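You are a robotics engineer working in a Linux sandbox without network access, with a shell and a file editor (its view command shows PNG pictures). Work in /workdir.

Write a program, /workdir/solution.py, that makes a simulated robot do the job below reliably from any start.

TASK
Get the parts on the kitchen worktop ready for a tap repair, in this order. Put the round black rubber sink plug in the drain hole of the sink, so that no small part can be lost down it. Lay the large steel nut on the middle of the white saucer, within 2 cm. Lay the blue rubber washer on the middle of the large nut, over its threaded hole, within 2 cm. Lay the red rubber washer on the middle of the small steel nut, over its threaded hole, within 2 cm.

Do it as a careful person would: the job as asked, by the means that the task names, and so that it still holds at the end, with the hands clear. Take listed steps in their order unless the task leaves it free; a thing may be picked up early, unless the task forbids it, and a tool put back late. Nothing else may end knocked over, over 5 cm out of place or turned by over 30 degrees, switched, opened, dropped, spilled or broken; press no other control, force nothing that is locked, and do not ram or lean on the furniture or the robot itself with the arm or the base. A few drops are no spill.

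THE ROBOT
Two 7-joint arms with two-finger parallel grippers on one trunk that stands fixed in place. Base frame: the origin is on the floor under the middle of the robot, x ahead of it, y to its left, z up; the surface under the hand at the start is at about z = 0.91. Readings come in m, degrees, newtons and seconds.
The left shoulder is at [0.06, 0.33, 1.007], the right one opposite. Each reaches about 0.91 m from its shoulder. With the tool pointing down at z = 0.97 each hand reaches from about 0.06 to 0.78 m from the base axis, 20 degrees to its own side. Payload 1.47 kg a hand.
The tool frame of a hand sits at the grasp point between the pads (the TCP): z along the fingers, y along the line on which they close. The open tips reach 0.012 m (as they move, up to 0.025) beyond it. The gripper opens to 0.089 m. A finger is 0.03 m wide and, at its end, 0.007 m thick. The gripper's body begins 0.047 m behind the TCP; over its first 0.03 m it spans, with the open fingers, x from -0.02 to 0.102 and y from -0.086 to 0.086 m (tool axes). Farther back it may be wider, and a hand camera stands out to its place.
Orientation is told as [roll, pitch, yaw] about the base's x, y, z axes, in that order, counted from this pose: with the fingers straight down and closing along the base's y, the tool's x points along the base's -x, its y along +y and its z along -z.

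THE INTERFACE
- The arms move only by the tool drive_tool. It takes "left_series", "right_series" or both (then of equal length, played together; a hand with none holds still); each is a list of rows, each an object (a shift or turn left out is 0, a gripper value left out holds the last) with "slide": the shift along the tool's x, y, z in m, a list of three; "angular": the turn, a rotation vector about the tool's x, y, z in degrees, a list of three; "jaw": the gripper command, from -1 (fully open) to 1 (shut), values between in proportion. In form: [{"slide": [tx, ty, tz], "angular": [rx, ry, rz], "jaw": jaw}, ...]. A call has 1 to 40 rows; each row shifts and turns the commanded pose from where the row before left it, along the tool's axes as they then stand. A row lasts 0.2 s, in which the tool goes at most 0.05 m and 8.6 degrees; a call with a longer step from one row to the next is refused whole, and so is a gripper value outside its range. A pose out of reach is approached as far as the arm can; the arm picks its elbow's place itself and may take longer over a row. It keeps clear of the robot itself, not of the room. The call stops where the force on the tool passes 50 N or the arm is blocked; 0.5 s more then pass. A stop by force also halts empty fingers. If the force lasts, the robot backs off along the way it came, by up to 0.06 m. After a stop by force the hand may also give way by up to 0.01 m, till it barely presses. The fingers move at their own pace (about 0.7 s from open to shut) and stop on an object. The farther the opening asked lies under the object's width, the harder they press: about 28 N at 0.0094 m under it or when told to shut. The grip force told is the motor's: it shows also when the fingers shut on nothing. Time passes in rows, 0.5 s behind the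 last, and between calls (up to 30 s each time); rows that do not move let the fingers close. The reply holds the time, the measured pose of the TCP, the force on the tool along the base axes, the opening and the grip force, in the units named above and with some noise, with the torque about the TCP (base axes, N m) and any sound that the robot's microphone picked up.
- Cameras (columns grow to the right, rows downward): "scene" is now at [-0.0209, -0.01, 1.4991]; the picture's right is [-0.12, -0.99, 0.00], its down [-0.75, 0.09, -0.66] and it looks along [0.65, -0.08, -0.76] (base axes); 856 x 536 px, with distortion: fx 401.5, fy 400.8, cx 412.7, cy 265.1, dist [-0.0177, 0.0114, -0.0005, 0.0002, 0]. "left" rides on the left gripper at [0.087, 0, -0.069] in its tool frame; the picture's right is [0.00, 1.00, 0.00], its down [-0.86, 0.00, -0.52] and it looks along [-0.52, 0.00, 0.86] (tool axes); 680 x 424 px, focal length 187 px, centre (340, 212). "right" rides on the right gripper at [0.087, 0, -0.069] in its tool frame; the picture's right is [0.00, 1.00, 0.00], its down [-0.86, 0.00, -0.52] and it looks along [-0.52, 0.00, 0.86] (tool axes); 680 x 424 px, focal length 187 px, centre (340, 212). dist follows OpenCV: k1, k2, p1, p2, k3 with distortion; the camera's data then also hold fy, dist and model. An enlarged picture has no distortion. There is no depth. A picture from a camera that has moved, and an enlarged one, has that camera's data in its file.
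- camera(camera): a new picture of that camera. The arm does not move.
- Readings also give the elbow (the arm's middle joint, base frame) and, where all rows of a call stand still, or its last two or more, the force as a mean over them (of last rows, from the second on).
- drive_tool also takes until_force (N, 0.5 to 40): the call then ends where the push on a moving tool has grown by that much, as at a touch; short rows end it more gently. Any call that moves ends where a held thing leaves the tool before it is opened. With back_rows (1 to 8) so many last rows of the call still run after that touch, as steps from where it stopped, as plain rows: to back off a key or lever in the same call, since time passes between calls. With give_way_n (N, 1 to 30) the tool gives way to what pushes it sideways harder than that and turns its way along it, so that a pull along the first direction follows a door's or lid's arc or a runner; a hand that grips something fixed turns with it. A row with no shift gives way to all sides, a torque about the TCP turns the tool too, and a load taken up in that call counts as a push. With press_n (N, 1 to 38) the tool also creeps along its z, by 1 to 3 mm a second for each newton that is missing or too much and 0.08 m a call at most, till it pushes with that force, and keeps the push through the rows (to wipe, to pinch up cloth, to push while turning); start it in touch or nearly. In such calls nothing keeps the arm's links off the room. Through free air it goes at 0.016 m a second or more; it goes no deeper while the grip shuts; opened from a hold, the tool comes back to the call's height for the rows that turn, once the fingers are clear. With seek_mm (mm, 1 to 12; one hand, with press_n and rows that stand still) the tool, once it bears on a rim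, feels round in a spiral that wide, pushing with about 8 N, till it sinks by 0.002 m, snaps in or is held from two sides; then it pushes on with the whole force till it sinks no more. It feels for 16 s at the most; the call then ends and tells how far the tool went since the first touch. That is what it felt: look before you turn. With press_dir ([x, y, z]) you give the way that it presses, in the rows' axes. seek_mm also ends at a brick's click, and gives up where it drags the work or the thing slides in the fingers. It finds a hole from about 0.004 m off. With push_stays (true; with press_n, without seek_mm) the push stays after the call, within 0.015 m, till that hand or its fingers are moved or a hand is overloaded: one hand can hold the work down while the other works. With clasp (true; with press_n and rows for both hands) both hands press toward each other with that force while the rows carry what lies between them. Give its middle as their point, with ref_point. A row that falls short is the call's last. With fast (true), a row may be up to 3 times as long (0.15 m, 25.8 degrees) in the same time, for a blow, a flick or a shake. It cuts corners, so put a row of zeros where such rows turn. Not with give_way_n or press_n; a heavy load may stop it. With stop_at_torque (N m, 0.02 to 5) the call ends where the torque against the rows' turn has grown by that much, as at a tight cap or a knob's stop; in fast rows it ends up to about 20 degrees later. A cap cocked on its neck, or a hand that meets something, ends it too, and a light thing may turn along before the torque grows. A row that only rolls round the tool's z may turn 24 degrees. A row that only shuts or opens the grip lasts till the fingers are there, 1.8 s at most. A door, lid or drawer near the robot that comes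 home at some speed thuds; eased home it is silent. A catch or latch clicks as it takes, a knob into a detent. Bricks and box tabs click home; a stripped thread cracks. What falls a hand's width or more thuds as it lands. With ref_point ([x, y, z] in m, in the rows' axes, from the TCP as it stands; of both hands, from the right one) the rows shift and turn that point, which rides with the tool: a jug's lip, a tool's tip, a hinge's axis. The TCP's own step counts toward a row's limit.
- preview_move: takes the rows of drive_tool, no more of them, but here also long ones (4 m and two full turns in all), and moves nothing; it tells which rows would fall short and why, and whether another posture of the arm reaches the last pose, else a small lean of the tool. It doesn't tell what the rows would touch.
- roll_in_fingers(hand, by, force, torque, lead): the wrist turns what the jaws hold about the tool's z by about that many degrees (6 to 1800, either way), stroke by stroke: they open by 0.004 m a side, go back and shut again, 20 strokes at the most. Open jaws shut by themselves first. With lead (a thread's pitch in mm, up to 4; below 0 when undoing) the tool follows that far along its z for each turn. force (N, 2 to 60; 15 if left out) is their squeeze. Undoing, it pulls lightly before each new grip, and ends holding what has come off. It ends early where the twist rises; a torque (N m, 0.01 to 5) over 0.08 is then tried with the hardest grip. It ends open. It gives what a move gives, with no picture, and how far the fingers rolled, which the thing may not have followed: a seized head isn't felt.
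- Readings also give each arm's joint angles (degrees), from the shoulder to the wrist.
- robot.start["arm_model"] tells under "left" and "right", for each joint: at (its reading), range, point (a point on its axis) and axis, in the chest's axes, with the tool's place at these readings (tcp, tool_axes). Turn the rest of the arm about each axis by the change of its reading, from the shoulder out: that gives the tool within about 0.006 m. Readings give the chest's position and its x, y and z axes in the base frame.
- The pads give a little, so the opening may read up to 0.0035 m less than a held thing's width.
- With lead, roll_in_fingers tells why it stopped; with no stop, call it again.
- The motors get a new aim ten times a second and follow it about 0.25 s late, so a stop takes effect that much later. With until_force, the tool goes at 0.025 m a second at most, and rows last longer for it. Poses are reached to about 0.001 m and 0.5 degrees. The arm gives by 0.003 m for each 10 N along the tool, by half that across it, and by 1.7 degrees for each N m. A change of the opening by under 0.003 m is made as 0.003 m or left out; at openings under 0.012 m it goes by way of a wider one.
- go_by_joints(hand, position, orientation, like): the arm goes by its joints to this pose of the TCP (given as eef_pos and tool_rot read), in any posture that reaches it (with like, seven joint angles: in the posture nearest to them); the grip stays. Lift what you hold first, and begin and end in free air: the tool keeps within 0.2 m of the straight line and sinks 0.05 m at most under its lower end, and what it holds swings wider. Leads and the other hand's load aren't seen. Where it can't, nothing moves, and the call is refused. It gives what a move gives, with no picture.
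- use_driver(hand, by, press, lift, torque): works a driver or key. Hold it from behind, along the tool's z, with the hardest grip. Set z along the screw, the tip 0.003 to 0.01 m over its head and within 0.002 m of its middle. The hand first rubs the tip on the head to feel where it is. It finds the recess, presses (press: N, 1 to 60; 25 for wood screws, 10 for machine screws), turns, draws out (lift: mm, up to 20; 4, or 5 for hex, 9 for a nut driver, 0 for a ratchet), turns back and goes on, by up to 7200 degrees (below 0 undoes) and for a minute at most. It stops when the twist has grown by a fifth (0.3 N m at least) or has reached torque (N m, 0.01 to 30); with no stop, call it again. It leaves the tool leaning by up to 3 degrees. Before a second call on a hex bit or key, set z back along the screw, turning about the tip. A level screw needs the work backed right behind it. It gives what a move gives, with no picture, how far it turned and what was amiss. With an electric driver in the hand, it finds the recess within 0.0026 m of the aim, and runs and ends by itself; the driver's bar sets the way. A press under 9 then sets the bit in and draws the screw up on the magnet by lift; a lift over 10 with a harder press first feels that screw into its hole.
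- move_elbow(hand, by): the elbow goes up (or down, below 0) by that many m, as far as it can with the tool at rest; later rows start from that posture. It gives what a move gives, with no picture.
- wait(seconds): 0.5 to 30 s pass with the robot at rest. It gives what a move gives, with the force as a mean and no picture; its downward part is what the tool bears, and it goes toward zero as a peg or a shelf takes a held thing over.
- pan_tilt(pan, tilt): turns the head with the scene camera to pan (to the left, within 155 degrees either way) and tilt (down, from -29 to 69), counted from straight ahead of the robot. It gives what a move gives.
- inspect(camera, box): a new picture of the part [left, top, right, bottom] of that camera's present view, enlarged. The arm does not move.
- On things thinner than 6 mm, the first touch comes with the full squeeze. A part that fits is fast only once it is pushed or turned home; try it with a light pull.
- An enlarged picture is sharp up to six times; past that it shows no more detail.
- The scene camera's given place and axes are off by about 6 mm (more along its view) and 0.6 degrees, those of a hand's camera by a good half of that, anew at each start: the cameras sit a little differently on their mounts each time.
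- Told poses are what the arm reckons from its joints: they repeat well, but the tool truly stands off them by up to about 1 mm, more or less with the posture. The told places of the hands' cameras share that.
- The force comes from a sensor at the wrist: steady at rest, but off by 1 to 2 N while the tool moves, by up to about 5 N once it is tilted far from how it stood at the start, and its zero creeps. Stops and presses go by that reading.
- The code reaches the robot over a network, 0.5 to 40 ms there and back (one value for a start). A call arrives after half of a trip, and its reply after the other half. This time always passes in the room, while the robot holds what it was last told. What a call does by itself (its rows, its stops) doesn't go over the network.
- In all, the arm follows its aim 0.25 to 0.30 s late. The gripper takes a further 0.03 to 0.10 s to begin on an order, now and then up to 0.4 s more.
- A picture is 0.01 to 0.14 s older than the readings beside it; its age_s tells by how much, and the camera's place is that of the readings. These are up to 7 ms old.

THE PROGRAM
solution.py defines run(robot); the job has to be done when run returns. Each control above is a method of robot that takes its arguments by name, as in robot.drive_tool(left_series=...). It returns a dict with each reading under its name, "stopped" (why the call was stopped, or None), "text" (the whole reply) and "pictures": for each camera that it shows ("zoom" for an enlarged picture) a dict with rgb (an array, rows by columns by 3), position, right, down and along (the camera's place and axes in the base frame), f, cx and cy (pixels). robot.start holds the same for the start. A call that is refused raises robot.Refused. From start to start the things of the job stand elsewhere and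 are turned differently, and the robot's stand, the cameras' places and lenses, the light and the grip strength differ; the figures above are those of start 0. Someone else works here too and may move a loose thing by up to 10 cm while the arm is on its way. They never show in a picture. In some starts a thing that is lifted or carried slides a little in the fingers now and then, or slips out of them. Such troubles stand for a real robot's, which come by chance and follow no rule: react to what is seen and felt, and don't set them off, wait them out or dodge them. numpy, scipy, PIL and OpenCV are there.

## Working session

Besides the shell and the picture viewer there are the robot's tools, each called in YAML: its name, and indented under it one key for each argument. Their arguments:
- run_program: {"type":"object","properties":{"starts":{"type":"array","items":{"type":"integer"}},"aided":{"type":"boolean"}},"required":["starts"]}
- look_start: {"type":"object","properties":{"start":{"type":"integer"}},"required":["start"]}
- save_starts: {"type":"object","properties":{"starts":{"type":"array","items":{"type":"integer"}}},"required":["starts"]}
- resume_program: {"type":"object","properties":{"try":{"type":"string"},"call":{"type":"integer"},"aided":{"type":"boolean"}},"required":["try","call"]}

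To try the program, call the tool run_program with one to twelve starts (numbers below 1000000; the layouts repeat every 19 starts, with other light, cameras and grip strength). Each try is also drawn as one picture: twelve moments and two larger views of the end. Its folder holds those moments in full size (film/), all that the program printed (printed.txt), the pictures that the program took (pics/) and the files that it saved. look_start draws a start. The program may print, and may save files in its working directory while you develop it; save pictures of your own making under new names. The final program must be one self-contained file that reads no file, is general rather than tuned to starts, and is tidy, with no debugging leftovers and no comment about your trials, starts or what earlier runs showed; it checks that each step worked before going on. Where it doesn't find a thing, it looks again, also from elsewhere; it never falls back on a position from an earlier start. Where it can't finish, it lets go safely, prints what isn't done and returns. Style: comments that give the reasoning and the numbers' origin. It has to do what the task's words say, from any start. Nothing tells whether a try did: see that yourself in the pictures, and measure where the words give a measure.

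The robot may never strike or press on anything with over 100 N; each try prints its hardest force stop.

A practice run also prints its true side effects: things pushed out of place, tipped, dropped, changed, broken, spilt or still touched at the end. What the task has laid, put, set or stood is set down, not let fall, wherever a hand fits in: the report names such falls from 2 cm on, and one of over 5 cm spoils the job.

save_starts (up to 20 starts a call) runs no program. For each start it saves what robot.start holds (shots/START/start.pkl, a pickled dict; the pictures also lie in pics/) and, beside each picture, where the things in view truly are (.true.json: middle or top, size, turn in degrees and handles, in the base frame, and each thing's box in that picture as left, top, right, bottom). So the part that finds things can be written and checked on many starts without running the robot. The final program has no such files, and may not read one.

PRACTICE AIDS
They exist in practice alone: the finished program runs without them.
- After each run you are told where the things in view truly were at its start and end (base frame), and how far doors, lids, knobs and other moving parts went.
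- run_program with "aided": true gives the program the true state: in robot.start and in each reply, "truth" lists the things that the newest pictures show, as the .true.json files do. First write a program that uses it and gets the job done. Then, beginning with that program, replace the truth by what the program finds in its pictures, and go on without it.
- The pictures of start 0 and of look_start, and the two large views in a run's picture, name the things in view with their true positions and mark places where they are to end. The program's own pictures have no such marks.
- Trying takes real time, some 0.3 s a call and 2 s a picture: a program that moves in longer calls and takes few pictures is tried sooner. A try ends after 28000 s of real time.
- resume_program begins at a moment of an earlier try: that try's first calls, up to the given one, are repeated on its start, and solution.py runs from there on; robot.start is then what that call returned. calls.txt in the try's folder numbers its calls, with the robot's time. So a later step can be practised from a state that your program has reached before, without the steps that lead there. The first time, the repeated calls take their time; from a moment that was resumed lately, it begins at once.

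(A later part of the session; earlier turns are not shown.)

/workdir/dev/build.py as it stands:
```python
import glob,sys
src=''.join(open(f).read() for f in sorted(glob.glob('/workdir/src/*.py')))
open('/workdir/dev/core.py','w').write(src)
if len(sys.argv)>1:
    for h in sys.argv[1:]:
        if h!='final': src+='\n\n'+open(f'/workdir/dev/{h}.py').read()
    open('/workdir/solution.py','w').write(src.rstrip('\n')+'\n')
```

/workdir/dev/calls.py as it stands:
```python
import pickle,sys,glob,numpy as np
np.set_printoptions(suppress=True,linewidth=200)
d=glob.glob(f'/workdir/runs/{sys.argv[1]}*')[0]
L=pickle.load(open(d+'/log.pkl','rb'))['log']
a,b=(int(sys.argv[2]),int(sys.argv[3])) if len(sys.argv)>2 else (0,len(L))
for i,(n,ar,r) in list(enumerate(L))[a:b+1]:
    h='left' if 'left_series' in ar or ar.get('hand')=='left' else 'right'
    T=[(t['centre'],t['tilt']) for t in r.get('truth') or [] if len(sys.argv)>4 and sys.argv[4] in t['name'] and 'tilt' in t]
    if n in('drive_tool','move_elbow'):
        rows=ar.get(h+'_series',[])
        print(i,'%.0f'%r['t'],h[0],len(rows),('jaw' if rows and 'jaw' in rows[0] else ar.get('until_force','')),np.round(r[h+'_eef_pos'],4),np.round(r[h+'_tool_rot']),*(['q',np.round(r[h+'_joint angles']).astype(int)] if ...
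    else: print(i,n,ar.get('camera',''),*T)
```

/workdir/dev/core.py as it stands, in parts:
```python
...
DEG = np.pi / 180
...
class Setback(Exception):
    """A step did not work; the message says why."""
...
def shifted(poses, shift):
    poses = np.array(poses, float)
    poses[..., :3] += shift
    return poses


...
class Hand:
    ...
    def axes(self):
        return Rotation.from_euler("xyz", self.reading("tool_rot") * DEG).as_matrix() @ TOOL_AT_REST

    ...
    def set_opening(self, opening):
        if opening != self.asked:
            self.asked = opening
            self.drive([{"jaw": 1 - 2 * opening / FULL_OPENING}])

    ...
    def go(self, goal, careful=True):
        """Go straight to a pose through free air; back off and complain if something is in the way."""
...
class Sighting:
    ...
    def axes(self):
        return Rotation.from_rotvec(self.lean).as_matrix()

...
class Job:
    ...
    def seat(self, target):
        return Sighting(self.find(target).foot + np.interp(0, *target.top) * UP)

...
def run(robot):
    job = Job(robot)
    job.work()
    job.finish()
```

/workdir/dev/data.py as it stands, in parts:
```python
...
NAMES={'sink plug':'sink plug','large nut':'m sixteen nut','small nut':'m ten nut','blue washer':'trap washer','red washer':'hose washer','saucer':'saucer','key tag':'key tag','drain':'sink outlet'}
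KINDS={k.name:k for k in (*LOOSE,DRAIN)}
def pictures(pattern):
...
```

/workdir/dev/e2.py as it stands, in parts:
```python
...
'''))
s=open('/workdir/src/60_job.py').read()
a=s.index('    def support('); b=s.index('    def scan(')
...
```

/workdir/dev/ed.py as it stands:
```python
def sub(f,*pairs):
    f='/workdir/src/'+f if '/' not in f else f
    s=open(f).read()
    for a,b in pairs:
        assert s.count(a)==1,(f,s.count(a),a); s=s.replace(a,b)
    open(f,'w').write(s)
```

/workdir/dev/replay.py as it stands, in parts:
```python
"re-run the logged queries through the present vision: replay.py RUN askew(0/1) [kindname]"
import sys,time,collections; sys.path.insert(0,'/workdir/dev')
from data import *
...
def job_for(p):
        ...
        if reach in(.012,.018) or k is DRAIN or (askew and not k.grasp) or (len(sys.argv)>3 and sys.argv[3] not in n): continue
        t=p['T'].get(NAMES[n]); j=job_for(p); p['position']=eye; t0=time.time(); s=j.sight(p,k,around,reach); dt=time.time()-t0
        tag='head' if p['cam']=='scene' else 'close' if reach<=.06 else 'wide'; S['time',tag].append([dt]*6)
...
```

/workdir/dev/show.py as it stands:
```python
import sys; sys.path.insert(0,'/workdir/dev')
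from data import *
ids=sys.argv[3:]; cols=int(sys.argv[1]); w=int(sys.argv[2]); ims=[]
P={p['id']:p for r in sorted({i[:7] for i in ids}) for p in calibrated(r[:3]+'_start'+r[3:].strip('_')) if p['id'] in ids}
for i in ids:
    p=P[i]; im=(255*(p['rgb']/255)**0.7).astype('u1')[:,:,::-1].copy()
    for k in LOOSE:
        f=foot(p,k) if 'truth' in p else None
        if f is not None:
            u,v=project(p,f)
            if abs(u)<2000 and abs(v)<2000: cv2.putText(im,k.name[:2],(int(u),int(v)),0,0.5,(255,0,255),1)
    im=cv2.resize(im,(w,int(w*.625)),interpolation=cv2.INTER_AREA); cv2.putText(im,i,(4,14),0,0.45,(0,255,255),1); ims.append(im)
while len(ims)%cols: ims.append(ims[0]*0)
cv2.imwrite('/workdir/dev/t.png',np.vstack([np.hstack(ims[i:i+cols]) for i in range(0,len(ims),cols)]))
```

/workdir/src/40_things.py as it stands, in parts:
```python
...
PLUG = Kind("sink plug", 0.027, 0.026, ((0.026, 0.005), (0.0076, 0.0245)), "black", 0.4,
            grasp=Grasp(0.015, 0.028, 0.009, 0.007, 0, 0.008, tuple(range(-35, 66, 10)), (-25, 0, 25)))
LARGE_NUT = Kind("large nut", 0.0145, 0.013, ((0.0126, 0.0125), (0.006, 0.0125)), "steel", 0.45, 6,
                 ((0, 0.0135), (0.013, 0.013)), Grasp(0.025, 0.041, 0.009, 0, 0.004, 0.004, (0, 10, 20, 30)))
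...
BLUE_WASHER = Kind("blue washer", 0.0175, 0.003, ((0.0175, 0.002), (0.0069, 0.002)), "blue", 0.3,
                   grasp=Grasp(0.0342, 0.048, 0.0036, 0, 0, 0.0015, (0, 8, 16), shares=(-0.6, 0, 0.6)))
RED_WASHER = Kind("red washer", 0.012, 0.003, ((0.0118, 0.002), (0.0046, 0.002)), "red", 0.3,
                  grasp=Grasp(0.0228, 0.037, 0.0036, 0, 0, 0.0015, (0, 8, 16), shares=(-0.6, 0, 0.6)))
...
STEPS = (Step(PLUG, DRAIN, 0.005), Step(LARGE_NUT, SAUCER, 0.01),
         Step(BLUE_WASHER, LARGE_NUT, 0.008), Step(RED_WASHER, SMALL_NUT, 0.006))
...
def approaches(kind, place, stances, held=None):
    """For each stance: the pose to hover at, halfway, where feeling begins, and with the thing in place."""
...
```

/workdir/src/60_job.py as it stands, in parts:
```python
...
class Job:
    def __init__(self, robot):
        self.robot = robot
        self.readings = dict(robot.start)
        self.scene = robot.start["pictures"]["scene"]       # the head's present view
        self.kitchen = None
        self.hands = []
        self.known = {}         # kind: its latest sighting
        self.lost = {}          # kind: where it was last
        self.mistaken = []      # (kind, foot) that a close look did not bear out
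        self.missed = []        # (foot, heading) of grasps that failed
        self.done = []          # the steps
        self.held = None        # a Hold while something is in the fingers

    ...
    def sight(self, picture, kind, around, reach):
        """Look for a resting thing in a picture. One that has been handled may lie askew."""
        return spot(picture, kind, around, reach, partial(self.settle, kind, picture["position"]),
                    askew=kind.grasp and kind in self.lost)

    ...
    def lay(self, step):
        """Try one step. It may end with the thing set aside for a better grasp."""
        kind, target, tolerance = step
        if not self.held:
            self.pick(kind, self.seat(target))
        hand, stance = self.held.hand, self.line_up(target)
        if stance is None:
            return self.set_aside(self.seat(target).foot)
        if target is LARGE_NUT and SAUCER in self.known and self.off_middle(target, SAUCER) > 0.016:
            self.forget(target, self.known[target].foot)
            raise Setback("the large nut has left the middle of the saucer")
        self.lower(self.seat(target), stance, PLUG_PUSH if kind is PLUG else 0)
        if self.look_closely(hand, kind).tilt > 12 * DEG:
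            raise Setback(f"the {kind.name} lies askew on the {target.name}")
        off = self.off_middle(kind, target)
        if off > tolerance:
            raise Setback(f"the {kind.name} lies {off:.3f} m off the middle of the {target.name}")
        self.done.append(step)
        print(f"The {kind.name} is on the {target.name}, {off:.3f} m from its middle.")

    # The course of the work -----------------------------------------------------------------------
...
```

```bash
cd /workdir/dev; python3 - <<'E'
from ed import sub
sub('60_job.py',('''        self.done.append(step)
''','''        self.done.append(step)
        del self.lost[kind]
'''),('''        self.lost = {}          # kind: where it was last
''','''        self.lost = {}          # kind: where it was last, if it has been moved and is not yet laid
'''))
E
cd ..; python3 dev/build.py; cat > dev/falsefit.py <<'E'
import sys; A=sys.argv; sys.argv=['','',A[2]]; sys.path.insert(0,'/workdir/dev')
from replay import *
name=A[3]; k0=KINDS[name]; k=replace(k0,least_fit=float(A[4])); F=[];G=[]
for p in pictures(A[1]):
    qs=[q for q in p['queries'] if q[3] not in (.012,.018) and q[1]!='drain']
    if not qs: continue
    _,n,around,reach,eye,old=max(qs,key=lambda q:q[3]); j=job_for(p); j.known.pop(k0,0); p['position']=eye
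    if askew: j.lost[k]=0
    s=j.sight(p,k,around,reach); t=p['T'].get(NAMES[name])
    if s is None: continue
    w=round(s.fit-.15*s.tilt,2)
    if t and np.linalg.norm((s.foot-t['centre'])[:2])<.02: G.append((w,p['id'],reach))
    else: F.append((w,p['id'],reach,tuple((s.foot-j.kitchen.origin).round(2).tolist())))
print('false',[tuple(map(lambda x:float(x) if isinstance(x,np.floating) else x,f)) for f in sorted(F)[::-1][:8]]); print('true',[(float(a),b,c) for a,b,c in sorted(G)[:10]],len(G))
E
export OMP_NUM_THREADS=1; time (timeout 560 python3 dev/falsefit.py 015 0 "large nut" .25 > /tmp/a.txt & timeout 560 python3 dev/falsefit.py 015_start20[02] 1 "large nut" .25 > /tmp/b.txt; wait); cat /tmp/a.txt /tmp/b.txt
```

```text
false [(0.41, '015_201/134', 0.17, (-0.2, -0.79, 0.91)), (0.36, '015_200/157', 0.06, (-0.23, -0.59, 0.91)), (0.34, '015_200/159', 0.06, (-0.23, -0.59, 0.91)), (0.32, '015_202/164', 0.06, (-0.2, -0.94, 0.91)), (0.32, '015_202/155', 0.06, (-0.2, -0.94, 0.91)), (0.32, '015_202/154', 0.06, (-0.2, -0.94, 0.91)), (0.29, '015_200/035', 0.17, (-0.07, -0.22, 0.91)), (0.28, '015_202/121', 0.06, (-0.18, -0.54, 0.91))]
true [(0.28, '015_203/083', 0.13), (0.3, '015_203/084', 0.17), (0.37, '015_203/021', 0.17), (0.54, '015_202/094', 0.06), (0.55, '015_202/092', 0.06), (0.6, '015_203/141', 0.06), (0.64, '015_203/142', 0.06), (0.65, '015_201/123', 0.17), (0.68, '015_203/127', 0.17), (0.72, '015_201/028', 0.17)] 32
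false [(0.36, '015_200/157', 0.06, (-0.23, -0.59, 0.91)), (0.34, '015_200/159', 0.06, (-0.23, -0.59, 0.91)), (0.32, '015_202/164', 0.06, (-0.2, -0.94, 0.91)), (0.31, '015_202/155', 0.06, (-0.2, -0.94, 0.91)), (0.3, '015_202/154', 0.06, (-0.2, -0.94, 0.91)), (0.29, '015_200/167', 0.17, (-0.21, -0.57, 0.91)), (0.29, '015_200/035', 0.17, (-0.07, -0.22, 0.91)), (0.28, '015_200/247', 0.06, (-0.2, -0.53, 0.91))]
true [(0.54, '015_202/094', 0.06), (0.55, '015_202/092', 0.06), (0.76, '015_202/129', 0.06), (0.76, '015_202/130', 0.06), (0.77, '015_200/143', 0.06), (0.78, '015_200/142', 0.06), (0.88, '015_200/086', 0.17), (0.9, '015_200/127', 0.06), (0.9, '015_202/114', 0.06), (0.91, '015_202/037', 0.17)] 12
real	3m53.442s
user	5m31.166s
sys	0m3.835s
```

```bash
cd /workdir; sed -i 's/"steel", 0.45, 6,/"steel", 0.4, 6,/' src/40_things.py; cat > dev/t_drop.py <<'E'
# experiment: let things fall on purpose, to practise the recovery
_lower = Job.lower
_DROPS = {PLUG: [], LARGE_NUT: [0.025, 0.045], BLUE_WASHER: [0.02, 0.03, 0.045], RED_WASHER: [0.012, 0.017]}
_SKIP_PLUG = False
def _drop(self, seat, stance, push=0):
    hand, kind, _, foot = self.held
    if not _DROPS[kind]: return _lower(self, seat, stance, push)
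    r, a = _DROPS[kind].pop(0), np.random.default_rng(len(self.robot.log)).uniform(0, 6.28)
    hand.go(shifted(approaches(kind, seat, stance, foot)[0, -1], (r * np.cos(a), r * np.sin(a), 0.04)))
    hand.set_opening(kind.grasp.opening)
    self.robot.wait(seconds=1)
    t = self.robot.T[_NAMES[kind.name]]
    print('DROP', len(self.robot.log), kind.name, 'r', r, '->', np.round(np.linalg.norm((np.array(t['centre']) - seat.foot)[:2]), 3), 'z', t['centre'][2], 'tilt', t['tilt'])
    raise Setback('dropped')
Job.lower = _drop
ATTEMPTS = 9
if _SKIP_PLUG: STEPS = STEPS[1:]
E
python3 dev/build.py log check verb t_drop
```

```text
(no output)
```

run_program:
  starts: [206,207]
  aided: true

```text
start 206: the program ran to its end; ended at 557 s after 250 calls; force stops 0; side effects: none; picture: runs/018_start206/film.png
truly, at the start (base frame, m): sink plug middle [0.614, 0.09, 0.925], turned 62.0 degrees; sink outlet top [0.575, 0.345, 0.767], turned -90.0 degrees; m sixteen nut middle [0.447, -0.215, 0.916], turned 65.0 degrees; saucer middle [0.509, -0.558, 0.919], turned -33.0 degrees; trap washer middle [0.359, -0.245, 0.911], turned -47.0 degrees; hose washer middle [0.332, -0.515, 0.911], turned 49.0 degrees; m ten nut middle [0.306, -0.347, 0.914], turned 161.0 degrees; tap lever middle [0.673, 0.026, 1.064], turned to -0.0 degrees (shut 0.0, open 28.0); key tag middle [0.37, -0.519, 0.911], turned 0.0 degrees; dish cloth middle [0.658, 0.105, 0.997], its own corners [[0.683, 0.07, 0.944], [0.648, 0.156, 0.957], [0.629, 0.151, 0.958], [0.661, 0.064, 0.945]], 20% lying open; dishwasher power key middle [0.298, -0.107, 0.835], slid to -0.0 (shut 0.0, open 0.003); dishwasher eco key middle [0.298, -0.15, 0.835], slid to -0.0 (shut 0.0, open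 0.003); dishwasher quick key middle [0.298, -0.188, 0.835], slid to -0.0 (shut 0.0, open 0.003); kettle lid middle [0.711, -0.639, 1.136], turned to -0.0 degrees (shut 0.0, open 82.0); dishwasher start key middle [0.298, -0.315, 0.815], slid to -0.0 (shut 0.0, open 0.003); dishwasher rinse key middle [0.298, -0.226, 0.835], slid to -0.0 (shut 0.0, open 0.003)
truly, at the end (base frame, m): sink plug middle [0.575, 0.343, 0.78], turned 86.0 degrees; sink outlet top [0.575, 0.345, 0.767], turned -90.0 degrees; m sixteen nut middle [0.507, -0.556, 0.921], turned 158.0 degrees; saucer middle [0.508, -0.558, 0.919], turned -34.0 degrees; trap washer middle [0.521, -0.566, 0.927], turned -24.0 degrees; hose washer middle [0.332, -0.515, 0.911], turned 49.0 degrees; m ten nut middle [0.306, -0.347, 0.914], turned 161.0 degrees; key tag middle [0.37, -0.519, 0.911], turned 0.0 degrees; tea towel middle [0.071, 0.615, 1.019], its own corners [[0.079, 0.648, 0.643], [0.067, 0.59, 0.647], [0.031, 0.6, 1.242], [0.073, 0.649, 1.228]], 4% lying open; dishwasher start key middle [0.298, -0.315, 0.815], slid to -0.0 (shut 0.0, open 0.003); dishwasher rinse key middle [0.298, -0.226, 0.835], slid to -0.0 (shut 0.0, open 0.003); dishwasher quick key middle [0.298, -0.188, 0.835], slid to -0.0 (shut 0.0, open 0.003); cutlery drawer middle [0.498, -0.74, 0.797], slid to 0.0 (shut 0.0, open 0.42); kettle switch middle [0.63, -0.707, 0.948], turned to 0.0 degrees (shut 0.0, open 14.0); dishwasher eco key middle [0.298, -0.15, 0.835], slid to -0.0 (shut 0.0, open 0.003)
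truly, parts that move: tap lever turns from 0 (shut) to 28 (open) degrees: -0 at the start, -0 to -0 on the way, -0 at the end; dishwasher power key slides from 0 (shut) to 3 (open) mm: -0 at the start, -0 to -0 on the way, -0 at the end; dishwasher eco key slides from 0 (shut) to 3 (open) mm: -0 at the start, -0 to -0 on the way, -0 at the end; dishwasher quick key slides from 0 (shut) to 3 (open) mm: -0 at the start, -0 to -0 on the way, -0 at the end; kettle lid turns from 0 (shut) to 82 (open) degrees: -0 at the start, -0 to -0 on the way, -0 at the end; dishwasher start key slides from 0 (shut) to 3 (open) mm: -0 at the start, -0 to -0 on the way, -0 at the end; dishwasher rinse key slides from 0 (shut) to 3 (open) mm: -0 at the start, -0 to -0 on the way, -0 at the end; cutlery drawer slides from 0 (shut) to 420 (open) mm: 0 at the start, 0 to 0 on the way, 0 at the end
The sink plug is on the drain, 0.002 m from its middle.
DROP 62 large nut r 0.025 -> 0.012 z 0.921 tilt 0
Setback: dropped.
DROP 81 large nut r 0.045 -> 0.024 z 0.923 tilt 8
Setback: dropped.
The large nut is on the saucer, 0.004 m from its middle.
DROP 121 blue washer r 0.02 -> 0.018 z 0.927 tilt 37
Setback: dropped.
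Setback: no hand could be lined up with the blue washer.
Setback: no hand could be lined up with the blue washer.
Setback: no hand could be lined up with the blue washer.
Setback: no hand could be lined up with the blue washer.
Setback: no hand could be lined up with the blue washer.
Setback: no hand could be lined up with the blue washer.
Setback: no hand could be lined up with the blue washer.
Setback: no hand could be lined up with the blue washer.
Not done: the blue washer is not on the large nut.
Not done: the red washer is not on the small nut.
cpu 138 wall 644

start 207: the program ran to its end; ended at 399 s after 264 calls; force stops 0; side effects: none; picture: runs/018_start207/film.png
truly, at the start (base frame, m): sink plug middle [0.579, -0.025, 0.925], turned 16.0 degrees; sink outlet top [0.525, 0.345, 0.767], turned -90.0 degrees; m sixteen nut middle [0.448, -0.228, 0.916], turned 121.0 degrees; saucer middle [0.531, -0.45, 0.919], turned -102.0 degrees; trap washer middle [0.488, -0.287, 0.911], turned 16.0 degrees; hose washer middle [0.41, -0.561, 0.911], turned -68.0 degrees; m ten nut middle [0.537, -0.293, 0.914], turned -73.0 degrees; sponge middle [0.582, 0.6, 0.926]; key tag middle [0.32, -0.538, 0.911], turned 0.0 degrees; washing-up liquid bottle middle [0.715, 0.6, 1.04], turned -48.0 degrees; soap pump middle [0.791, 0.555, 1.125], slid to -0.0 (shut 0.0, open 0.013); dishwasher start key middle [0.248, -0.315, 0.815], slid to -0.0 (shut 0.0, open 0.003); hand soap bottle middle [0.798, 0.574, 1.001], turned -20.0 degrees; dish cloth middle [0.608, 0.105, 0.997], its own corners [[0.633, 0.07, 0.944], [0.598, 0.156, 0.957], [0.579, 0.151, 0.958], [0.611, 0.064, 0.945]], 20% lying open
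truly, at the end (base frame, m): sink plug middle [0.524, 0.346, 0.78], turned 29.0 degrees; sink outlet top [0.525, 0.345, 0.767], turned -90.0 degrees; m sixteen nut middle [0.52, -0.444, 0.921], turned -41.0 degrees; saucer middle [0.531, -0.451, 0.919], turned -103.0 degrees; trap washer middle [0.573, -0.462, 0.924], turned 27.0 degrees; m ten nut middle [0.537, -0.293, 0.914], turned -73.0 degrees; key tag middle [0.32, -0.538, 0.911], turned 0.0 degrees; tea towel middle [0.021, 0.615, 1.019], its own corners [[0.029, 0.648, 0.643], [0.017, 0.59, 0.647], [-0.019, 0.6, 1.242], [0.023, 0.649, 1.228]], 4% lying open; dishwasher rinse key middle [0.248, -0.226, 0.835], slid to -0.0 (shut 0.0, open 0.003); checked hand towel middle [-0.108, 0.621, 1.023], its own corners [[-0.215, 0.61, 0.655], [-0.053, 0.595, 0.656], [-0.126, 0.571, 1.222], [-0.098, 0.649, 1.219]], 5% lying open; dishwasher quick key middle [0.248, -0.188, 0.835], slid to -0.0 (shut 0.0, open 0.003); sponge middle [0.582, 0.6, 0.926]; dishwasher eco key middle [0.248, -0.15, 0.835], slid to -0.0 (shut 0.0, open 0.003)
truly, parts that move: soap pump slides from 0 (shut) to 13 (open) mm: -0 at the start, -0 to -0 on the way, -0 at the end; dishwasher start key slides from 0 (shut) to 3 (open) mm: -0 at the start, -0 to -0 on the way, -0 at the end; cutlery drawer slides from 0 (shut) to 420 (open) mm: 0 at the start, 0 to 0 on the way, 0 at the end; kettle switch turns from 0 (shut) to 14 (open) degrees: 0 at the start, 0 to 0 on the way, 0 at the end; tap lever turns from 0 (shut) to 28 (open) degrees: -0 at the start, -0 to -0 on the way, -0 at the end; dishwasher rinse key slides from 0 (shut) to 3 (open) mm: -0 at the start, -0 to -0 on the way, -0 at the end; kettle lid turns from 0 (shut) to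 82 (open) degrees: -0 at the start, -0 to -0 on the way, -0 at the end; dishwasher door turns from 0 (shut) to 89 (open) degrees: 0 at the start, 0 to 0 on the way, 0 at the end
The sink plug is on the drain, 0.001 m from its middle.
DROP 87 large nut r 0.025 -> 0.018 z 0.921 tilt 0
Setback: dropped.
DROP 105 large nut r 0.045 -> 0.022 z 0.921 tilt 0
Setback: dropped.
The large nut is on the saucer, 0.002 m from its middle.
DROP 144 blue washer r 0.02 -> 0.019 z 0.926 tilt 32
Setback: dropped.
Setback: it slipped out of the fingers.
DROP 195 blue washer r 0.03 -> 0.026 z 0.926 tilt 15
Setback: dropped.
DROP 211 blue washer r 0.045 -> 0.045 z 0.925 tilt 24
Setback: dropped.
Setback: the right hand was stopped on its way.
Setback: the fingers missed the blue washer.
Setback: the fingers missed the blue washer.
Setback: the fingers missed the blue washer.
Setback: the fingers missed the blue washer.
Not done: the blue washer is not on the large nut.
Not done: the red washer is not on the small nut.
cpu 121 wall 510
```

```bash
cd /workdir; cat > dev/q.py <<'E'
"q.py RUN name a b: the sightings of one kind between two calls"
import sys; sys.path.insert(0,'/workdir/dev')
from data import *
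a,b=int(sys.argv[3]),int(sys.argv[4])
for p in pictures(sys.argv[1]):
    for c,n,around,reach,eye,s in p['queries']:
        if sys.argv[2] in n and a<=c<=b:
            t=p['T'][NAMES[n]]; k=KINDS[n]
            if s:
                g=Sighting(*s); e=(g.foot+g.axes[:,2]*k.height/2-t['centre'])*1000
            print(p['id'],c,p['cam'][0],reach,s and f'err {e.round(1)} lean {(g.lean[:2]/DEG).round()} size {g.size:.3f} fit {g.fit:.2f}','true tilt',t['tilt'])
E
python3 dev/q.py 018_start206 blue 120 150; python3 dev/calls.py 018_start206 120 150 trap | cut -c1-150; python3 dev/calls.py 018_start207 144 264 trap | grep -v inspect | cut -c1-190 | sed 's/the force on the tool changed by as much as/TOUCH/'
```

```text
018_206/146 121 r 0.17 None true tilt 37
018_206/147 122 s 0.17 None true tilt 37
018_206/148 123 r 0.17 err [-1.5 -0.9 -2.8] lean [20. 20.] size 1.000 fit 0.58 true tilt 37
018_206/154 128 r 0.03 err [-1.1 -0.2 -1.1] lean [25. 25.] size 1.026 fit 0.76 true tilt 37
018_206/162 135 r 0.03 err [-0.4 -2.6 -1.5] lean [25. 25.] size 1.013 fit 0.65 true tilt 37
018_206/167 139 r 0.03 err [-0.4 -2.8 -2.1] lean [25. 20.] size 0.974 fit 0.59 true tilt 37
018_206/171 142 r 0.03 err [-1.2 -0.3 -1.2] lean [25. 25.] size 1.026 fit 0.74 true tilt 37
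018_206/177 147 r 0.03 err [-0.7 -2.6 -1.5] lean [25. 25.] size 1.013 fit 0.64 true tilt 37
120 wait  ([0.521, -0.566, 0.927], 37)
121 inspect right ([0.521, -0.566, 0.927], 37)
122 inspect scene ([0.521, -0.566, 0.927], 37)
123 inspect right ([0.521, -0.566, 0.927], 37)
124 192 r 7 10 [ 0.4753 -0.5416  0.9987] [  3.   0. 175.] w 0.0475 G 0.1 F [ 0.1  0.4 -0.4]  ([0.521, -0.566, 0.927], 37)
125 194 r 7  [ 0.5012 -0.5834  0.9951] [  6.  -7. 121.] w 0.0475 G 0.0 F [ 0.1  0.3 -0.3]  ([0.521, -0.566, 0.927], 37)
126 196 r 5 10 [ 0.5372 -0.582   0.9858] [  7. -11. 120.] w 0.0475 G 0.1 F [-0.2 -0.1 -0.3]  ([0.521, -0.566, 0.927], 37)
127 inspect right ([0.521, -0.566, 0.927], 37)
128 inspect right ([0.521, -0.566, 0.927], 37)
129 213 r 39 10 [ 0.2205 -0.5199  1.0205] [  -0.    0. -180.] w 0.0475 G 0.0 F [ 0.2  0.1 -0.4]  ([0.521, -0.566, 0.927], 37)
130 214 r 0  [ 0.2206 -0.52    1.0201] [  -0.   -0. -180.] w 0.0475 G 0.1 F [-0.3  0.4 -0.7]  ([0.521, -0.566, 0.927], 37)
131 215 l 1 jaw [0.2202 0.4405 1.0202] [  0.   0. 180.] w 0.0475 G 0.1 F [-0.7 -0.3  0.1]  ([0.521, -0.566, 0.927], 37)
132 216 l 3  [0.2204 0.4412 1.1001] [  0.   0. 180.] w 0.0475 G 0.1 F [-0.6 -0.1 -0.3]  ([0.521, -0.566, 0.927], 37)
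133 217 l 0  [0.2205 0.4413 1.1002] [  0.   0. 180.] w 0.0475 G 0.0 F [-0.2 -0.2  0. ]  ([0.521, -0.566, 0.927], 37)
134 220 r 9  [ 0.4163 -0.5277  1.1254] [  0.  20. 160.] w 0.0475 G 0.2 F [ 0.7 -0.2 -0.4]  ([0.521, -0.566, 0.927], 37)
135 inspect right ([0.521, -0.566, 0.927], 37)
136 224 r 9  [ 0.2198 -0.5195  1.0195] [   0.    0. -180.] w 0.0475 G 0.0 F [0.1 0.4 0.3]  ([0.521, -0.566, 0.927], 37)
137 225 r 0  [ 0.2205 -0.5198  1.0201] [   0.   -0. -180.] w 0.0475 G 0.0 F [ 0.2  0.1 -0.1]  ([0.521, -0.566, 0.927], 37)
138 228 r 9  [ 0.4176 -0.5305  1.1254] [  0.  20. 160.] w 0.0475 G 0.1 F [ 0.2 -0.4  0.1]  ([0.521, -0.566, 0.927], 37)
139 inspect right ([0.521, -0.566, 0.927], 37)
140 238 r 27 10 [ 0.538  -0.5893  0.9851] [  5. -15. 120.] w 0.0475 G 0.1 F [-0.3  0.2  0.1]  ([0.521, -0.566, 0.927], 37)
141 inspect right ([0.521, -0.566, 0.927], 37)
142 inspect right ([0.521, -0.566, 0.927], 37)
143 256 r 40 10 [ 0.227  -0.5216  1.0973] [  0.  -0. 179.] w 0.0475 G 0.1 F [ 0.4 -0.2 -0.3]  ([0.521, -0.566, 0.927], 37)
144 256 r 1 10 [ 0.2197 -0.5202  1.0998] [  -0.    0. -180.] w 0.0475 G 0.0 F [ 0.  -0.1 -0.4]  ([0.521, -0.566, 0.927], 37)
145 257 r 0  [ 0.2199 -0.5203  1.0997] [  -0.    0. -180.] w 0.0475 G 0.0 F [ 0.1  0.1 -0.2]  ([0.521, -0.566, 0.927], 37)
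146 260 r 8  [ 0.4162 -0.5275  1.1262] [  0.  20. 160.] w 0.0475 G 0.1 F [-0.1  0.1  0.1]  ([0.521, -0.566, 0.927], 37)
147 inspect right ([0.521, -0.566, 0.927], 37)
148 264 r 8  [ 0.2193 -0.5201  1.0999] [  0.  -0. 180.] w 0.0475 G 0.0 F [-0.2  0.  -0.1]  ([0.521, -0.566, 0.927], 37)
149 265 r 0  [ 0.2197 -0.5197  1.0997] [   0.    0. -180.] w 0.0475 G 0.0 F [ 0.2  0.1 -0.2]  ([0.521, -0.566, 0.927], 37)
150 267 r 8  [ 0.4162 -0.5308  1.1251] [ -0.  20. 160.] w 0.0475 G 0.0 F [ 0.3  0.  -0.5]  ([0.521, -0.566, 0.927], 37)
145 215 r 5  [ 0.4818 -0.4598  0.9996] [ -1.  -9. 135.] w 0.0479 G 0.1 F [0.2 0.1 0.4]  ([0.526, -0.47, 0.926], 32)
146 217 r 5  [ 0.4906 -0.4824  0.9997] [ -3. -22. 103.] w 0.0476 G 0.0 F [0.1 0.5 0.1]  ([0.526, -0.47, 0.926], 32)
147 218 r 5  [ 0.5156 -0.4929  0.9873] [ -8. -33.  77.] w 0.0479 G 0.0 F [0.  0.7 0.3]  ([0.526, -0.47, 0.926], 32)
149 222 r 4 10 [ 0.515  -0.4932  0.9937] [ -5. -22.  76.] w 0.0476 G 0.0 F [-0.1  0.3  0.2]  ([0.526, -0.47, 0.926], 32)
151 226 r 3 10 [ 0.5135 -0.4923  0.9905] [ -9. -28.  77.] w 0.0479 G 0.1 F [0.6 1.  0.4]  ([0.526, -0.47, 0.926], 32)
153 231 r 4 10 [ 0.5229 -0.4781  0.9613] [ -4. -27.  76.] w 0.0476 G 0.1 F [0.1 0.6 0.3]  ([0.526, -0.47, 0.926], 32)
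154 232 r 5 2.5 [ 0.5229 -0.4783  0.9503] [ -4. -27.  76.] w 0.0479 G 0.3 F [0.2 0.6 2.5]  ([0.526, -0.47, 0.926], 32)
155 233 r 1 jaw [ 0.5225 -0.4785  0.9496] [ -3. -27.  76.] w 0.0326 G 6.9 F [-0.3  0.7  1.1]  ([0.526, -0.47, 0.926], 32)
156 234 r 2 10 [ 0.5232 -0.4786  0.9583] [ -4. -27.  76.] w 0.0299 G 0.0 F [0.2 0.6 0.4]  the held thing left the tool ([0.528, -0.47, 0.925], 31)
158 pan_tilt  ([0.528, -0.47, 0.925], 31)
159 camera scene ([0.528, -0.47, 0.925], 31)
166 pan_tilt  ([0.528, -0.47, 0.925], 31)
167 camera scene ([0.528, -0.47, 0.925], 31)
172 pan_tilt  ([0.528, -0.47, 0.925], 31)
173 camera scene ([0.528, -0.47, 0.925], 31)
175 250 r 39 10 [ 0.4194 -0.4411  1.1108] [  0.  20. 160.] w 0.0299 G 0.1 F [ 0.6 -0.3  0.5]  ([0.528, -0.47, 0.925], 31)
177 253 r 1 jaw [ 0.4192 -0.441   1.1106] [  0.  20. 160.] w 0.0479 G 0.1 F [ 0.4 -0.2  0.5]  ([0.528, -0.47, 0.925], 31)
178 255 r 4  [ 0.4341 -0.4566  1.0575] [ -2.  10. 134.] w 0.0479 G 0.1 F [-0.1  0.2  0.7]  ([0.528, -0.47, 0.925], 31)
179 257 r 7  [ 0.4856 -0.4808  1.01  ] [ -3. -14.  95.] w 0.0479 G 0.0 F [-0.1  0.3  0.3]  ([0.528, -0.47, 0.925], 31)
180 258 r 4  [ 0.5208 -0.4876  0.9879] [ -4. -27.  76.] w 0.0479 G 0.2 F [0.2 0.5 0.3]  ([0.528, -0.47, 0.925], 31)
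182 261 r 1 10 [ 0.5186 -0.4946  0.9914] [ -4. -27.  76.] w 0.0479 G 0.2 F [0.2 0.5 0.2]  ([0.528, -0.47, 0.925], 31)
184 266 r 4 10 [ 0.5253 -0.4781  0.961 ] [ -4. -27.  76.] w 0.0479 G 0.1 F [0.3 0.4 0.1]  ([0.528, -0.47, 0.925], 31)
185 267 r 5 2.5 [ 0.5255 -0.4784  0.9494] [ -4. -27.  76.] w 0.0479 G 0.0 F [0.3 0.7 0.6]  ([0.528, -0.47, 0.925], 31)
186 268 r 1 jaw [ 0.5255 -0.4783  0.9495] [ -3. -27.  76.] w 0.0343 G 10.4 F [0.4 0.5 0.1]  ([0.528, -0.471, 0.926], 34)
187 269 r 2 10 [ 0.5255 -0.4783  0.9616] [ -3. -27.  76.] w 0.0343 G 10.2 F [ 0.3  0.5 -0.2]  ([0.528, -0.47, 0.938], 34)
188 271 r 4 10 [ 0.5187 -0.4935  0.9909] [ -3. -27.  76.] w 0.0343 G 10.3 F [0.3 0.8 0. ]  ([0.521, -0.486, 0.968], 34)
189 273 r 9  [ 0.5068 -0.4299  0.9935] [  0.   0. 138.] w 0.0343 G 10.6 F [0.3 0.  0.4]  ([0.508, -0.432, 0.969], 8)
192 277 r 4 10 [ 0.5076 -0.4704  0.9919] [  0.   0. 138.] w 0.0343 G 10.3 F [ 0.3 -0.1  0.3]  ([0.509, -0.472, 0.967], 8)
193 278 r 1 jaw [ 0.5077 -0.4704  0.9919] [  0.   0. 138.] w 0.0483 G 0.0 F [0.2 0.  0.4]  ([0.511, -0.467, 0.926], 15)
194 wait  ([0.511, -0.467, 0.926], 15)
196 284 r 12  [ 0.5049 -0.4751  0.9908] [   0.   22. -135.] w 0.0483 G 0.1 F [ 0.2  0.7 -0.3]  ([0.511, -0.467, 0.926], 15)
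198 288 r 2 10 [ 0.5045 -0.4699  0.9908] [   4.   19. -134.] w 0.0483 G 0.1 F [ 0.2  0.3 -0.1]  ([0.511, -0.467, 0.926], 15)
200 292 r 4 10 [ 0.5148 -0.4652  0.9622] [   0.   22. -135.] w 0.0483 G 0.1 F [ 0.6  0.5 -0.1]  ([0.511, -0.467, 0.926], 15)
201 294 r 5 2.5 [ 0.514  -0.4652  0.95  ] [   0.   22. -135.] w 0.0483 G 0.1 F [0.5 0.5 0.3]  ([0.511, -0.467, 0.926], 15)
202 295 r 1 jaw [ 0.5141 -0.4652  0.9498] [   0.   22. -135.] w 0.036 G 16.8 F [0.4 0.5 2.1]  ([0.511, -0.467, 0.926], 15)
203 296 r 2 10 [ 0.5139 -0.4654  0.9607] [   0.   22. -135.] w 0.036 G 16.3 F [0.2 0.5 0.1]  ([0.511, -0.467, 0.937], 15)
204 298 r 4 10 [ 0.5038 -0.4755  0.9905] [   0.   22. -135.] w 0.036 G 16.2 F [0.2 0.5 0. ]  ([0.501, -0.477, 0.967], 15)
205 300 r 6  [ 0.5128 -0.4531  0.9949] [   0.    8. -174.] w 0.036 G 16.1 F [0.2 0.  0.4]  ([0.504, -0.454, 0.973], 1)
208 305 r 8 10 [ 0.5836 -0.4624  0.9938] [  -0.    8. -174.] w 0.036 G 16.2 F [0.3 0.2 0.4]  ([0.575, -0.463, 0.972], 1)
209 306 r 1 jaw [ 0.5836 -0.4626  0.9939] [  -0.    8. -174.] w 0.0476 G 0.1 F [0.3 0.2 0.5]  ([0.574, -0.462, 0.925], 24)
210 wait  ([0.574, -0.462, 0.925], 24)
212 310 r 8  [ 0.5561 -0.4535  0.9846] [  20.   13. -116.] w 0.0476 G 0.1 F [0.4 0.3 0.1]  ([0.574, -0.462, 0.925], 24)
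214 314 r 3  [ 0.5544 -0.4552  0.9838] [  22.    3. -103.] w 0.0476 G 0.0 F [0.2 0.3 0. ]  ([0.574, -0.462, 0.925], 24)
216 318 r 2 10 [ 0.5493 -0.4556  0.9839] [  27.    4. -102.] w 0.0476 G 0.1 F [0.3 0.3 0.3]  ([0.574, -0.462, 0.925], 24)
218 322 r 4 10 [ 0.5651 -0.4565  0.9595] [  27.    4. -102.] w 0.0476 G 0.0 F [ 0.9 -0.6  2.8]  TOUCH  ([0.574, -0.462, 0.925], 24)
219 323 r 2  [ 0.5541 -0.4557  0.9748] [  27.    4. -102.] w 0.0476 G 0.2 F [ 0.4  0.2 -0.2]  ([0.574, -0.462, 0.925], 24)
220 324 r 1 10 [ 0.5498 -0.4552  0.9832] [  27.    4. -102.] w 0.0476 G 0.1 F [0.5 0.2 0.3]  ([0.574, -0.462, 0.925], 24)
222 327 r 1 10 [ 0.5495 -0.4546  0.9833] [  27.    4. -102.] w 0.0476 G 0.0 F [0.6 0.2 0. ]  ([0.574, -0.462, 0.925], 24)
224 331 r 4 10 [ 0.5665 -0.457   0.9596] [  27.    4. -102.] w 0.0476 G 0.4 F [-1.4  0.6  7.1]  ([0.574, -0.462, 0.925], 24)
225 332 r 5 2.5 [ 0.5668 -0.4566  0.9597] [  27.    4. -102.] w 0.0476 G 0.0 F [0.6 0.  1.2]  TOUCH  ([0.574, -0.462, 0.925], 24)
226 333 r 1 jaw [ 0.5654 -0.4569  0.959 ] [  27.    4. -102.] w 0.0303 G 0.1 F [0.5 0.4 0. ]  ([0.574, -0.462, 0.925], 24)
227 334 r 1 jaw [ 0.5654 -0.4568  0.9594] [  27.    4. -102.] w 0.0476 G 0.0 F [0.7 0.2 1.1]  ([0.574, -0.462, 0.925], 24)
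228 335 r 1 10 [ 0.565  -0.4565  0.959 ] [  27.    4. -102.] w 0.0476 G 0.4 F [-1.2 -0.1  6.8]  ([0.574, -0.462, 0.925], 24)
229 337 r 3 10 [ 0.5493 -0.4551  0.978 ] [  27.    4. -102.] w 0.0476 G 0.1 F [0.2 0.1 0. ]  ([0.574, -0.462, 0.925], 24)
230 338 r 1 10 [ 0.5494 -0.4549  0.9836] [  27.    4. -102.] w 0.0476 G 0.0 F [0.5 0.2 0.2]  ([0.574, -0.462, 0.925], 24)
232 341 r 1 10 [ 0.5495 -0.4549  0.9839] [  27.    4. -102.] w 0.0476 G 0.1 F [0.5 0.3 0.1]  ([0.574, -0.462, 0.925], 24)
234 345 r 4 10 [ 0.5669 -0.456   0.9594] [  27.    4. -102.] w 0.0476 G 0.1 F [-0.3  1.5  6.1]  ([0.574, -0.462, 0.925], 24)
235 347 r 5 2.5 [ 0.5669 -0.4556  0.9563] [  27.    4. -102.] w 0.0476 G 0.1 F [0.5 0.1 0. ]  TOUCH  ([0.574, -0.462, 0.925], 24)
236 348 r 1 jaw [ 0.5663 -0.4559  0.9566] [  27.    4. -102.] w 0.0303 G 0.0 F [0.4 0.4 0.4]  ([0.574, -0.462, 0.925], 24)
237 348 r 1 jaw [ 0.5663 -0.4559  0.9566] [  27.    4. -102.] w 0.0476 G 0.0 F [0.4 0.3 0.3]  ([0.574, -0.462, 0.925], 24)
238 349 r 1 10 [ 0.5646 -0.456   0.9544] [  27.    4. -102.] w 0.0476 G 0.2 F [0.6 0.3 0.2]  ([0.574, -0.462, 0.925], 24)
239 351 r 4 10 [ 0.5481 -0.4552  0.9839] [  27.    4. -102.] w 0.0476 G 0.0 F [0.3 0.3 0. ]  ([0.574, -0.462, 0.925], 24)
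240 352 r 1  [ 0.5491 -0.4542  0.9837] [  27.    4. -102.] w 0.0476 G 0.1 F [0.5 0.4 0. ]  ([0.574, -0.462, 0.925], 24)
242 356 r 1 10 [ 0.5495 -0.4551  0.9833] [  27.    4. -102.] w 0.0476 G 0.0 F [0.5 0.3 0.1]  ([0.574, -0.462, 0.925], 24)
244 360 r 4 10 [ 0.5649 -0.456   0.9548] [  27.    4. -102.] w 0.0476 G 0.1 F [0.5 0.5 0.1]  ([0.574, -0.462, 0.925], 24)
245 361 r 5 2.5 [ 0.565  -0.4564  0.951 ] [  27.    4. -102.] w 0.0476 G 0.2 F [0.2 0.3 0.9]  TOUCH  ([0.574, -0.462, 0.925], 24)
246 362 r 1 jaw [ 0.5649 -0.4563  0.951 ] [  27.    4. -102.] w 0.0309 G 0.1 F [0.1 0.5 0.4]  ([0.574, -0.462, 0.925], 28)
247 363 r 1 jaw [ 0.5649 -0.4563  0.951 ] [  27.    4. -102.] w 0.0476 G 0.0 F [0.4 0.5 0.3]  ([0.574, -0.462, 0.924], 24)
248 364 r 1 10 [ 0.5655 -0.457   0.9541] [  27.    4. -102.] w 0.0476 G 0.1 F [0.4 0.4 0.2]  ([0.573, -0.462, 0.925], 24)
249 366 r 4 10 [ 0.5486 -0.4555  0.983 ] [  27.    4. -102.] w 0.0476 G 0.0 F [ 0.5  0.1 -0.1]  ([0.573, -0.462, 0.925], 24)
250 370 r 12  [ 0.4612 -0.4151  1.0095] [ 23.  12. 176.] w 0.0476 G 0.1 F [ 0.6 -0.6  0. ]  ([0.573, -0.462, 0.925], 24)
251 374 r 18  [ 0.5053 -0.4296  1.005 ] [ -0. -18.  35.] w 0.0476 G 0.0 F [0.4 0.6 0.2]  ([0.573, -0.462, 0.925], 24)
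252 376 r 6  [ 0.5507 -0.4531  0.9823] [-11. -25.   3.] w 0.0476 G 0.1 F [0.3 0.5 0.2]  ([0.573, -0.462, 0.925], 24)
254 381 r 7 10 [ 0.5647 -0.4626  0.9855] [  0. -10.  -0.] w 0.0476 G 0.1 F [0.2 0.3 0.2]  ([0.573, -0.462, 0.925], 24)
256 386 r 8 10 [ 0.5617 -0.4608  0.9529] [ -6. -30.   2.] w 0.0476 G 0.1 F [0.3 0.2 0.4]  ([0.573, -0.462, 0.925], 24)
257 387 r 5 2.5 [ 0.5621 -0.4611  0.9498] [ -6. -30.   2.] w 0.0476 G 0.0 F [-0.3  1.2  1.8]  TOUCH  ([0.573, -0.461, 0.924], 24)
258 388 r 1 jaw [ 0.5619 -0.4611  0.9498] [ -6. -30.   2.] w 0.0309 G 0.4 F [0.2 0.3 0.5]  ([0.573, -0.461, 0.924], 24)
259 389 r 1 jaw [ 0.5619 -0.4611  0.9498] [ -6. -30.   2.] w 0.0476 G 0.0 F [0.5 0.5 0.3]  ([0.573, -0.462, 0.924], 24)
260 389 r 1 10 [ 0.5616 -0.4606  0.9528] [ -6. -30.   2.] w 0.0476 G 0.0 F [0.3 0.3 0. ]  ([0.573, -0.462, 0.924], 24)
261 391 r 4 10 [ 0.5431 -0.458   0.9806] [ -6. -30.   1.] w 0.0476 G 0.0 F [0.4 0.5 0.1]  ([0.573, -0.462, 0.924], 24)
262 396 r 22  [ 0.2732 -0.5102  1.0128] [ -1.  -5. 150.] w 0.0476 G 0.1 F [0.1 0.6 0.3]  ([0.573, -0.462, 0.924], 24)
263 398 r 5  [ 0.2202 -0.5204  1.0195] [  -0.    0. -180.] w 0.0476 G 0.1 F [0.2 0.  0.1]  ([0.573, -0.462, 0.924], 24)
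264 399 r 0  [ 0.2205 -0.5204  1.0195] [ -0.  -0. 180.] w 0.0476 G 0.1 F [0.  0.2 0.1]  ([0.573, -0.462, 0.924], 24)
```

```bash
cd /workdir; python3 dev/q.py 018_start207 blue 144 264; grep -n "" runs/018_start207/verb.txt | tail -12; python3 - <<'E'
import subprocess
out=subprocess.run('python3 dev/q.py 018_start207 blue 212 256',shell=True,capture_output=True,text=True).stdout.split('\n')
ids=[l.split()[0] for l in out if l]
subprocess.run(['python3','dev/show.py','3','520','018_206/146','018_206/154',ids[0],ids[2],ids[-2],ids[-1]])
E
```

```text
018_207/169 144 r 0.17 err [ 2.8 -0.8  1.7] lean [ 30. -15.] size 1.026 fit 0.65 true tilt 32
018_207/174 148 r 0.03 err [ -2.4 -10.9   4.1] lean [ 20. -10.] size 0.961 fit 0.54 true tilt 32
018_207/176 150 r 0.03 err [-0.3 -5.6  3. ] lean [ 25. -15.] size 1.000 fit 0.70 true tilt 32
018_207/178 152 r 0.03 err [-0.8 -6.5  3. ] lean [ 25. -10.] size 1.000 fit 0.69 true tilt 32
018_207/184 157 r 0.17 None true tilt 31
018_207/187 160 s 0.17 None true tilt 31
018_207/188 161 r 0.17 None true tilt 31
018_207/189 162 s 0.17 None true tilt 31
018_207/190 163 s 0.17 None true tilt 31
018_207/191 164 s 0.17 None true tilt 31
018_207/192 165 s 0.17 None true tilt 31
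018_207/195 168 s 0.17 None true tilt 31
018_207/196 169 s 0.17 None true tilt 31
018_207/197 170 s 0.17 None true tilt 31
018_207/198 171 s 0.17 None true tilt 31
018_207/201 174 s 0.17 None true tilt 31
018_207/203 176 r 0.17 err [ 0.6 -0.3  0.9] lean [ 25. -10.] size 0.987 fit 0.76 true tilt 31
018_207/209 181 r 0.03 err [-1.3 -7.3  4.6] lean [ 25. -10.] size 0.987 fit 0.68 true tilt 31
018_207/211 183 r 0.03 err [-0.8 -6.3  4.1] lean [ 25. -10.] size 1.000 fit 0.70 true tilt 31
018_207/224 195 r 0.17 err [ 1.1 -0.6 -0. ] lean [ 10. -10.] size 1.013 fit 0.80 true tilt 15
018_207/227 197 r 0.03 err [ 0.5 -0.5 -0.5] lean [  5. -10.] size 1.013 fit 0.75 true tilt 15
018_207/229 199 r 0.03 err [ 0.9 -0.7  0.5] lean [ 10. -10.] size 1.013 fit 0.83 true tilt 15
018_207/242 211 r 0.17 err [ 0.2 -0.2 -2.5] lean [ -5. -20.] size 0.987 fit 0.73 true tilt 24
018_207/244 213 r 0.03 err [ 1.1 -2.  -2.1] lean [-10. -20.] size 1.013 fit 0.77 true tilt 24
018_207/246 215 r 0.03 err [ 1.2 -1.6 -0.7] lean [-10. -25.] size 1.026 fit 0.82 true tilt 24
018_207/249 217 r 0.03 err [ 1.3 -1.2 -0.7] lean [-10. -25.] size 1.026 fit 0.80 true tilt 24
018_207/253 221 r 0.03 err [ 1.3 -1.1 -0.7] lean [-10. -25.] size 1.026 fit 0.80 true tilt 24
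018_207/255 223 r 0.03 err [ 1.4 -1.5 -0.7] lean [-10. -25.] size 1.026 fit 0.80 true tilt 24
018_207/264 231 r 0.03 err [ 1.4 -1.1 -0.7] lean [-10. -25.] size 1.026 fit 0.80 true tilt 24
018_207/266 233 r 0.03 err [ 1.4 -1.1 -0.7] lean [-10. -25.] size 1.026 fit 0.80 true tilt 24
018_207/274 241 r 0.03 err [ 1.4 -1.3 -0.7] lean [-10. -25.] size 1.026 fit 0.81 true tilt 24
018_207/277 243 r 0.03 err [ 1.2 -1.6 -0.7] lean [-10. -25.] size 1.026 fit 0.80 true tilt 24
018_207/288 253 r 0.03 err [ 2.  -1.  -2.4] lean [  0. -10.] size 1.026 fit 0.49 true tilt 24
018_207/290 255 r 0.03 err [ 0.2 -0.8  0. ] lean [ -5. -30.] size 1.000 fit 0.79 true tilt 24
19:  #176 r [-0.105 -0.786  1.111] [340.  20.   0.] m 0.077
20:  #181 r [-0.004 -0.832  0.988] [-106.  -27.    3.] m 0.009
21:  #190 r [-0.017 -0.775  0.993] [-42.   0.  -0.] m 0.037
22:  #197 r [-0.02  -0.82   0.991] [45. 22.  0.] m 0.006
23:  #206 r [-0.011 -0.797  0.995] [ 6.  8. -0.] m 0.038
24:  #213 r [ 0.031 -0.798  0.985] [ 59.  14. -20.] m -0.016
25:  #215 r [ 0.03  -0.8    0.984] [ 76.   3. -22.] m -0.014
26:  #221 r [ 0.025 -0.8    0.983] [ 76.   5. -27.] m -0.020
27:  #231 r [ 0.025 -0.8    0.983] [ 76.   5. -27.] m -0.022
28:  #241 r [ 0.025 -0.8    0.983] [ 76.   5. -27.] m -0.025
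29:  #253 r [ 0.026 -0.798  0.982] [178. -25.  10.] m -0.026
30:  #264 r [-0.304 -0.865  1.02 ] [0. 0. 0.] m 0.041
```

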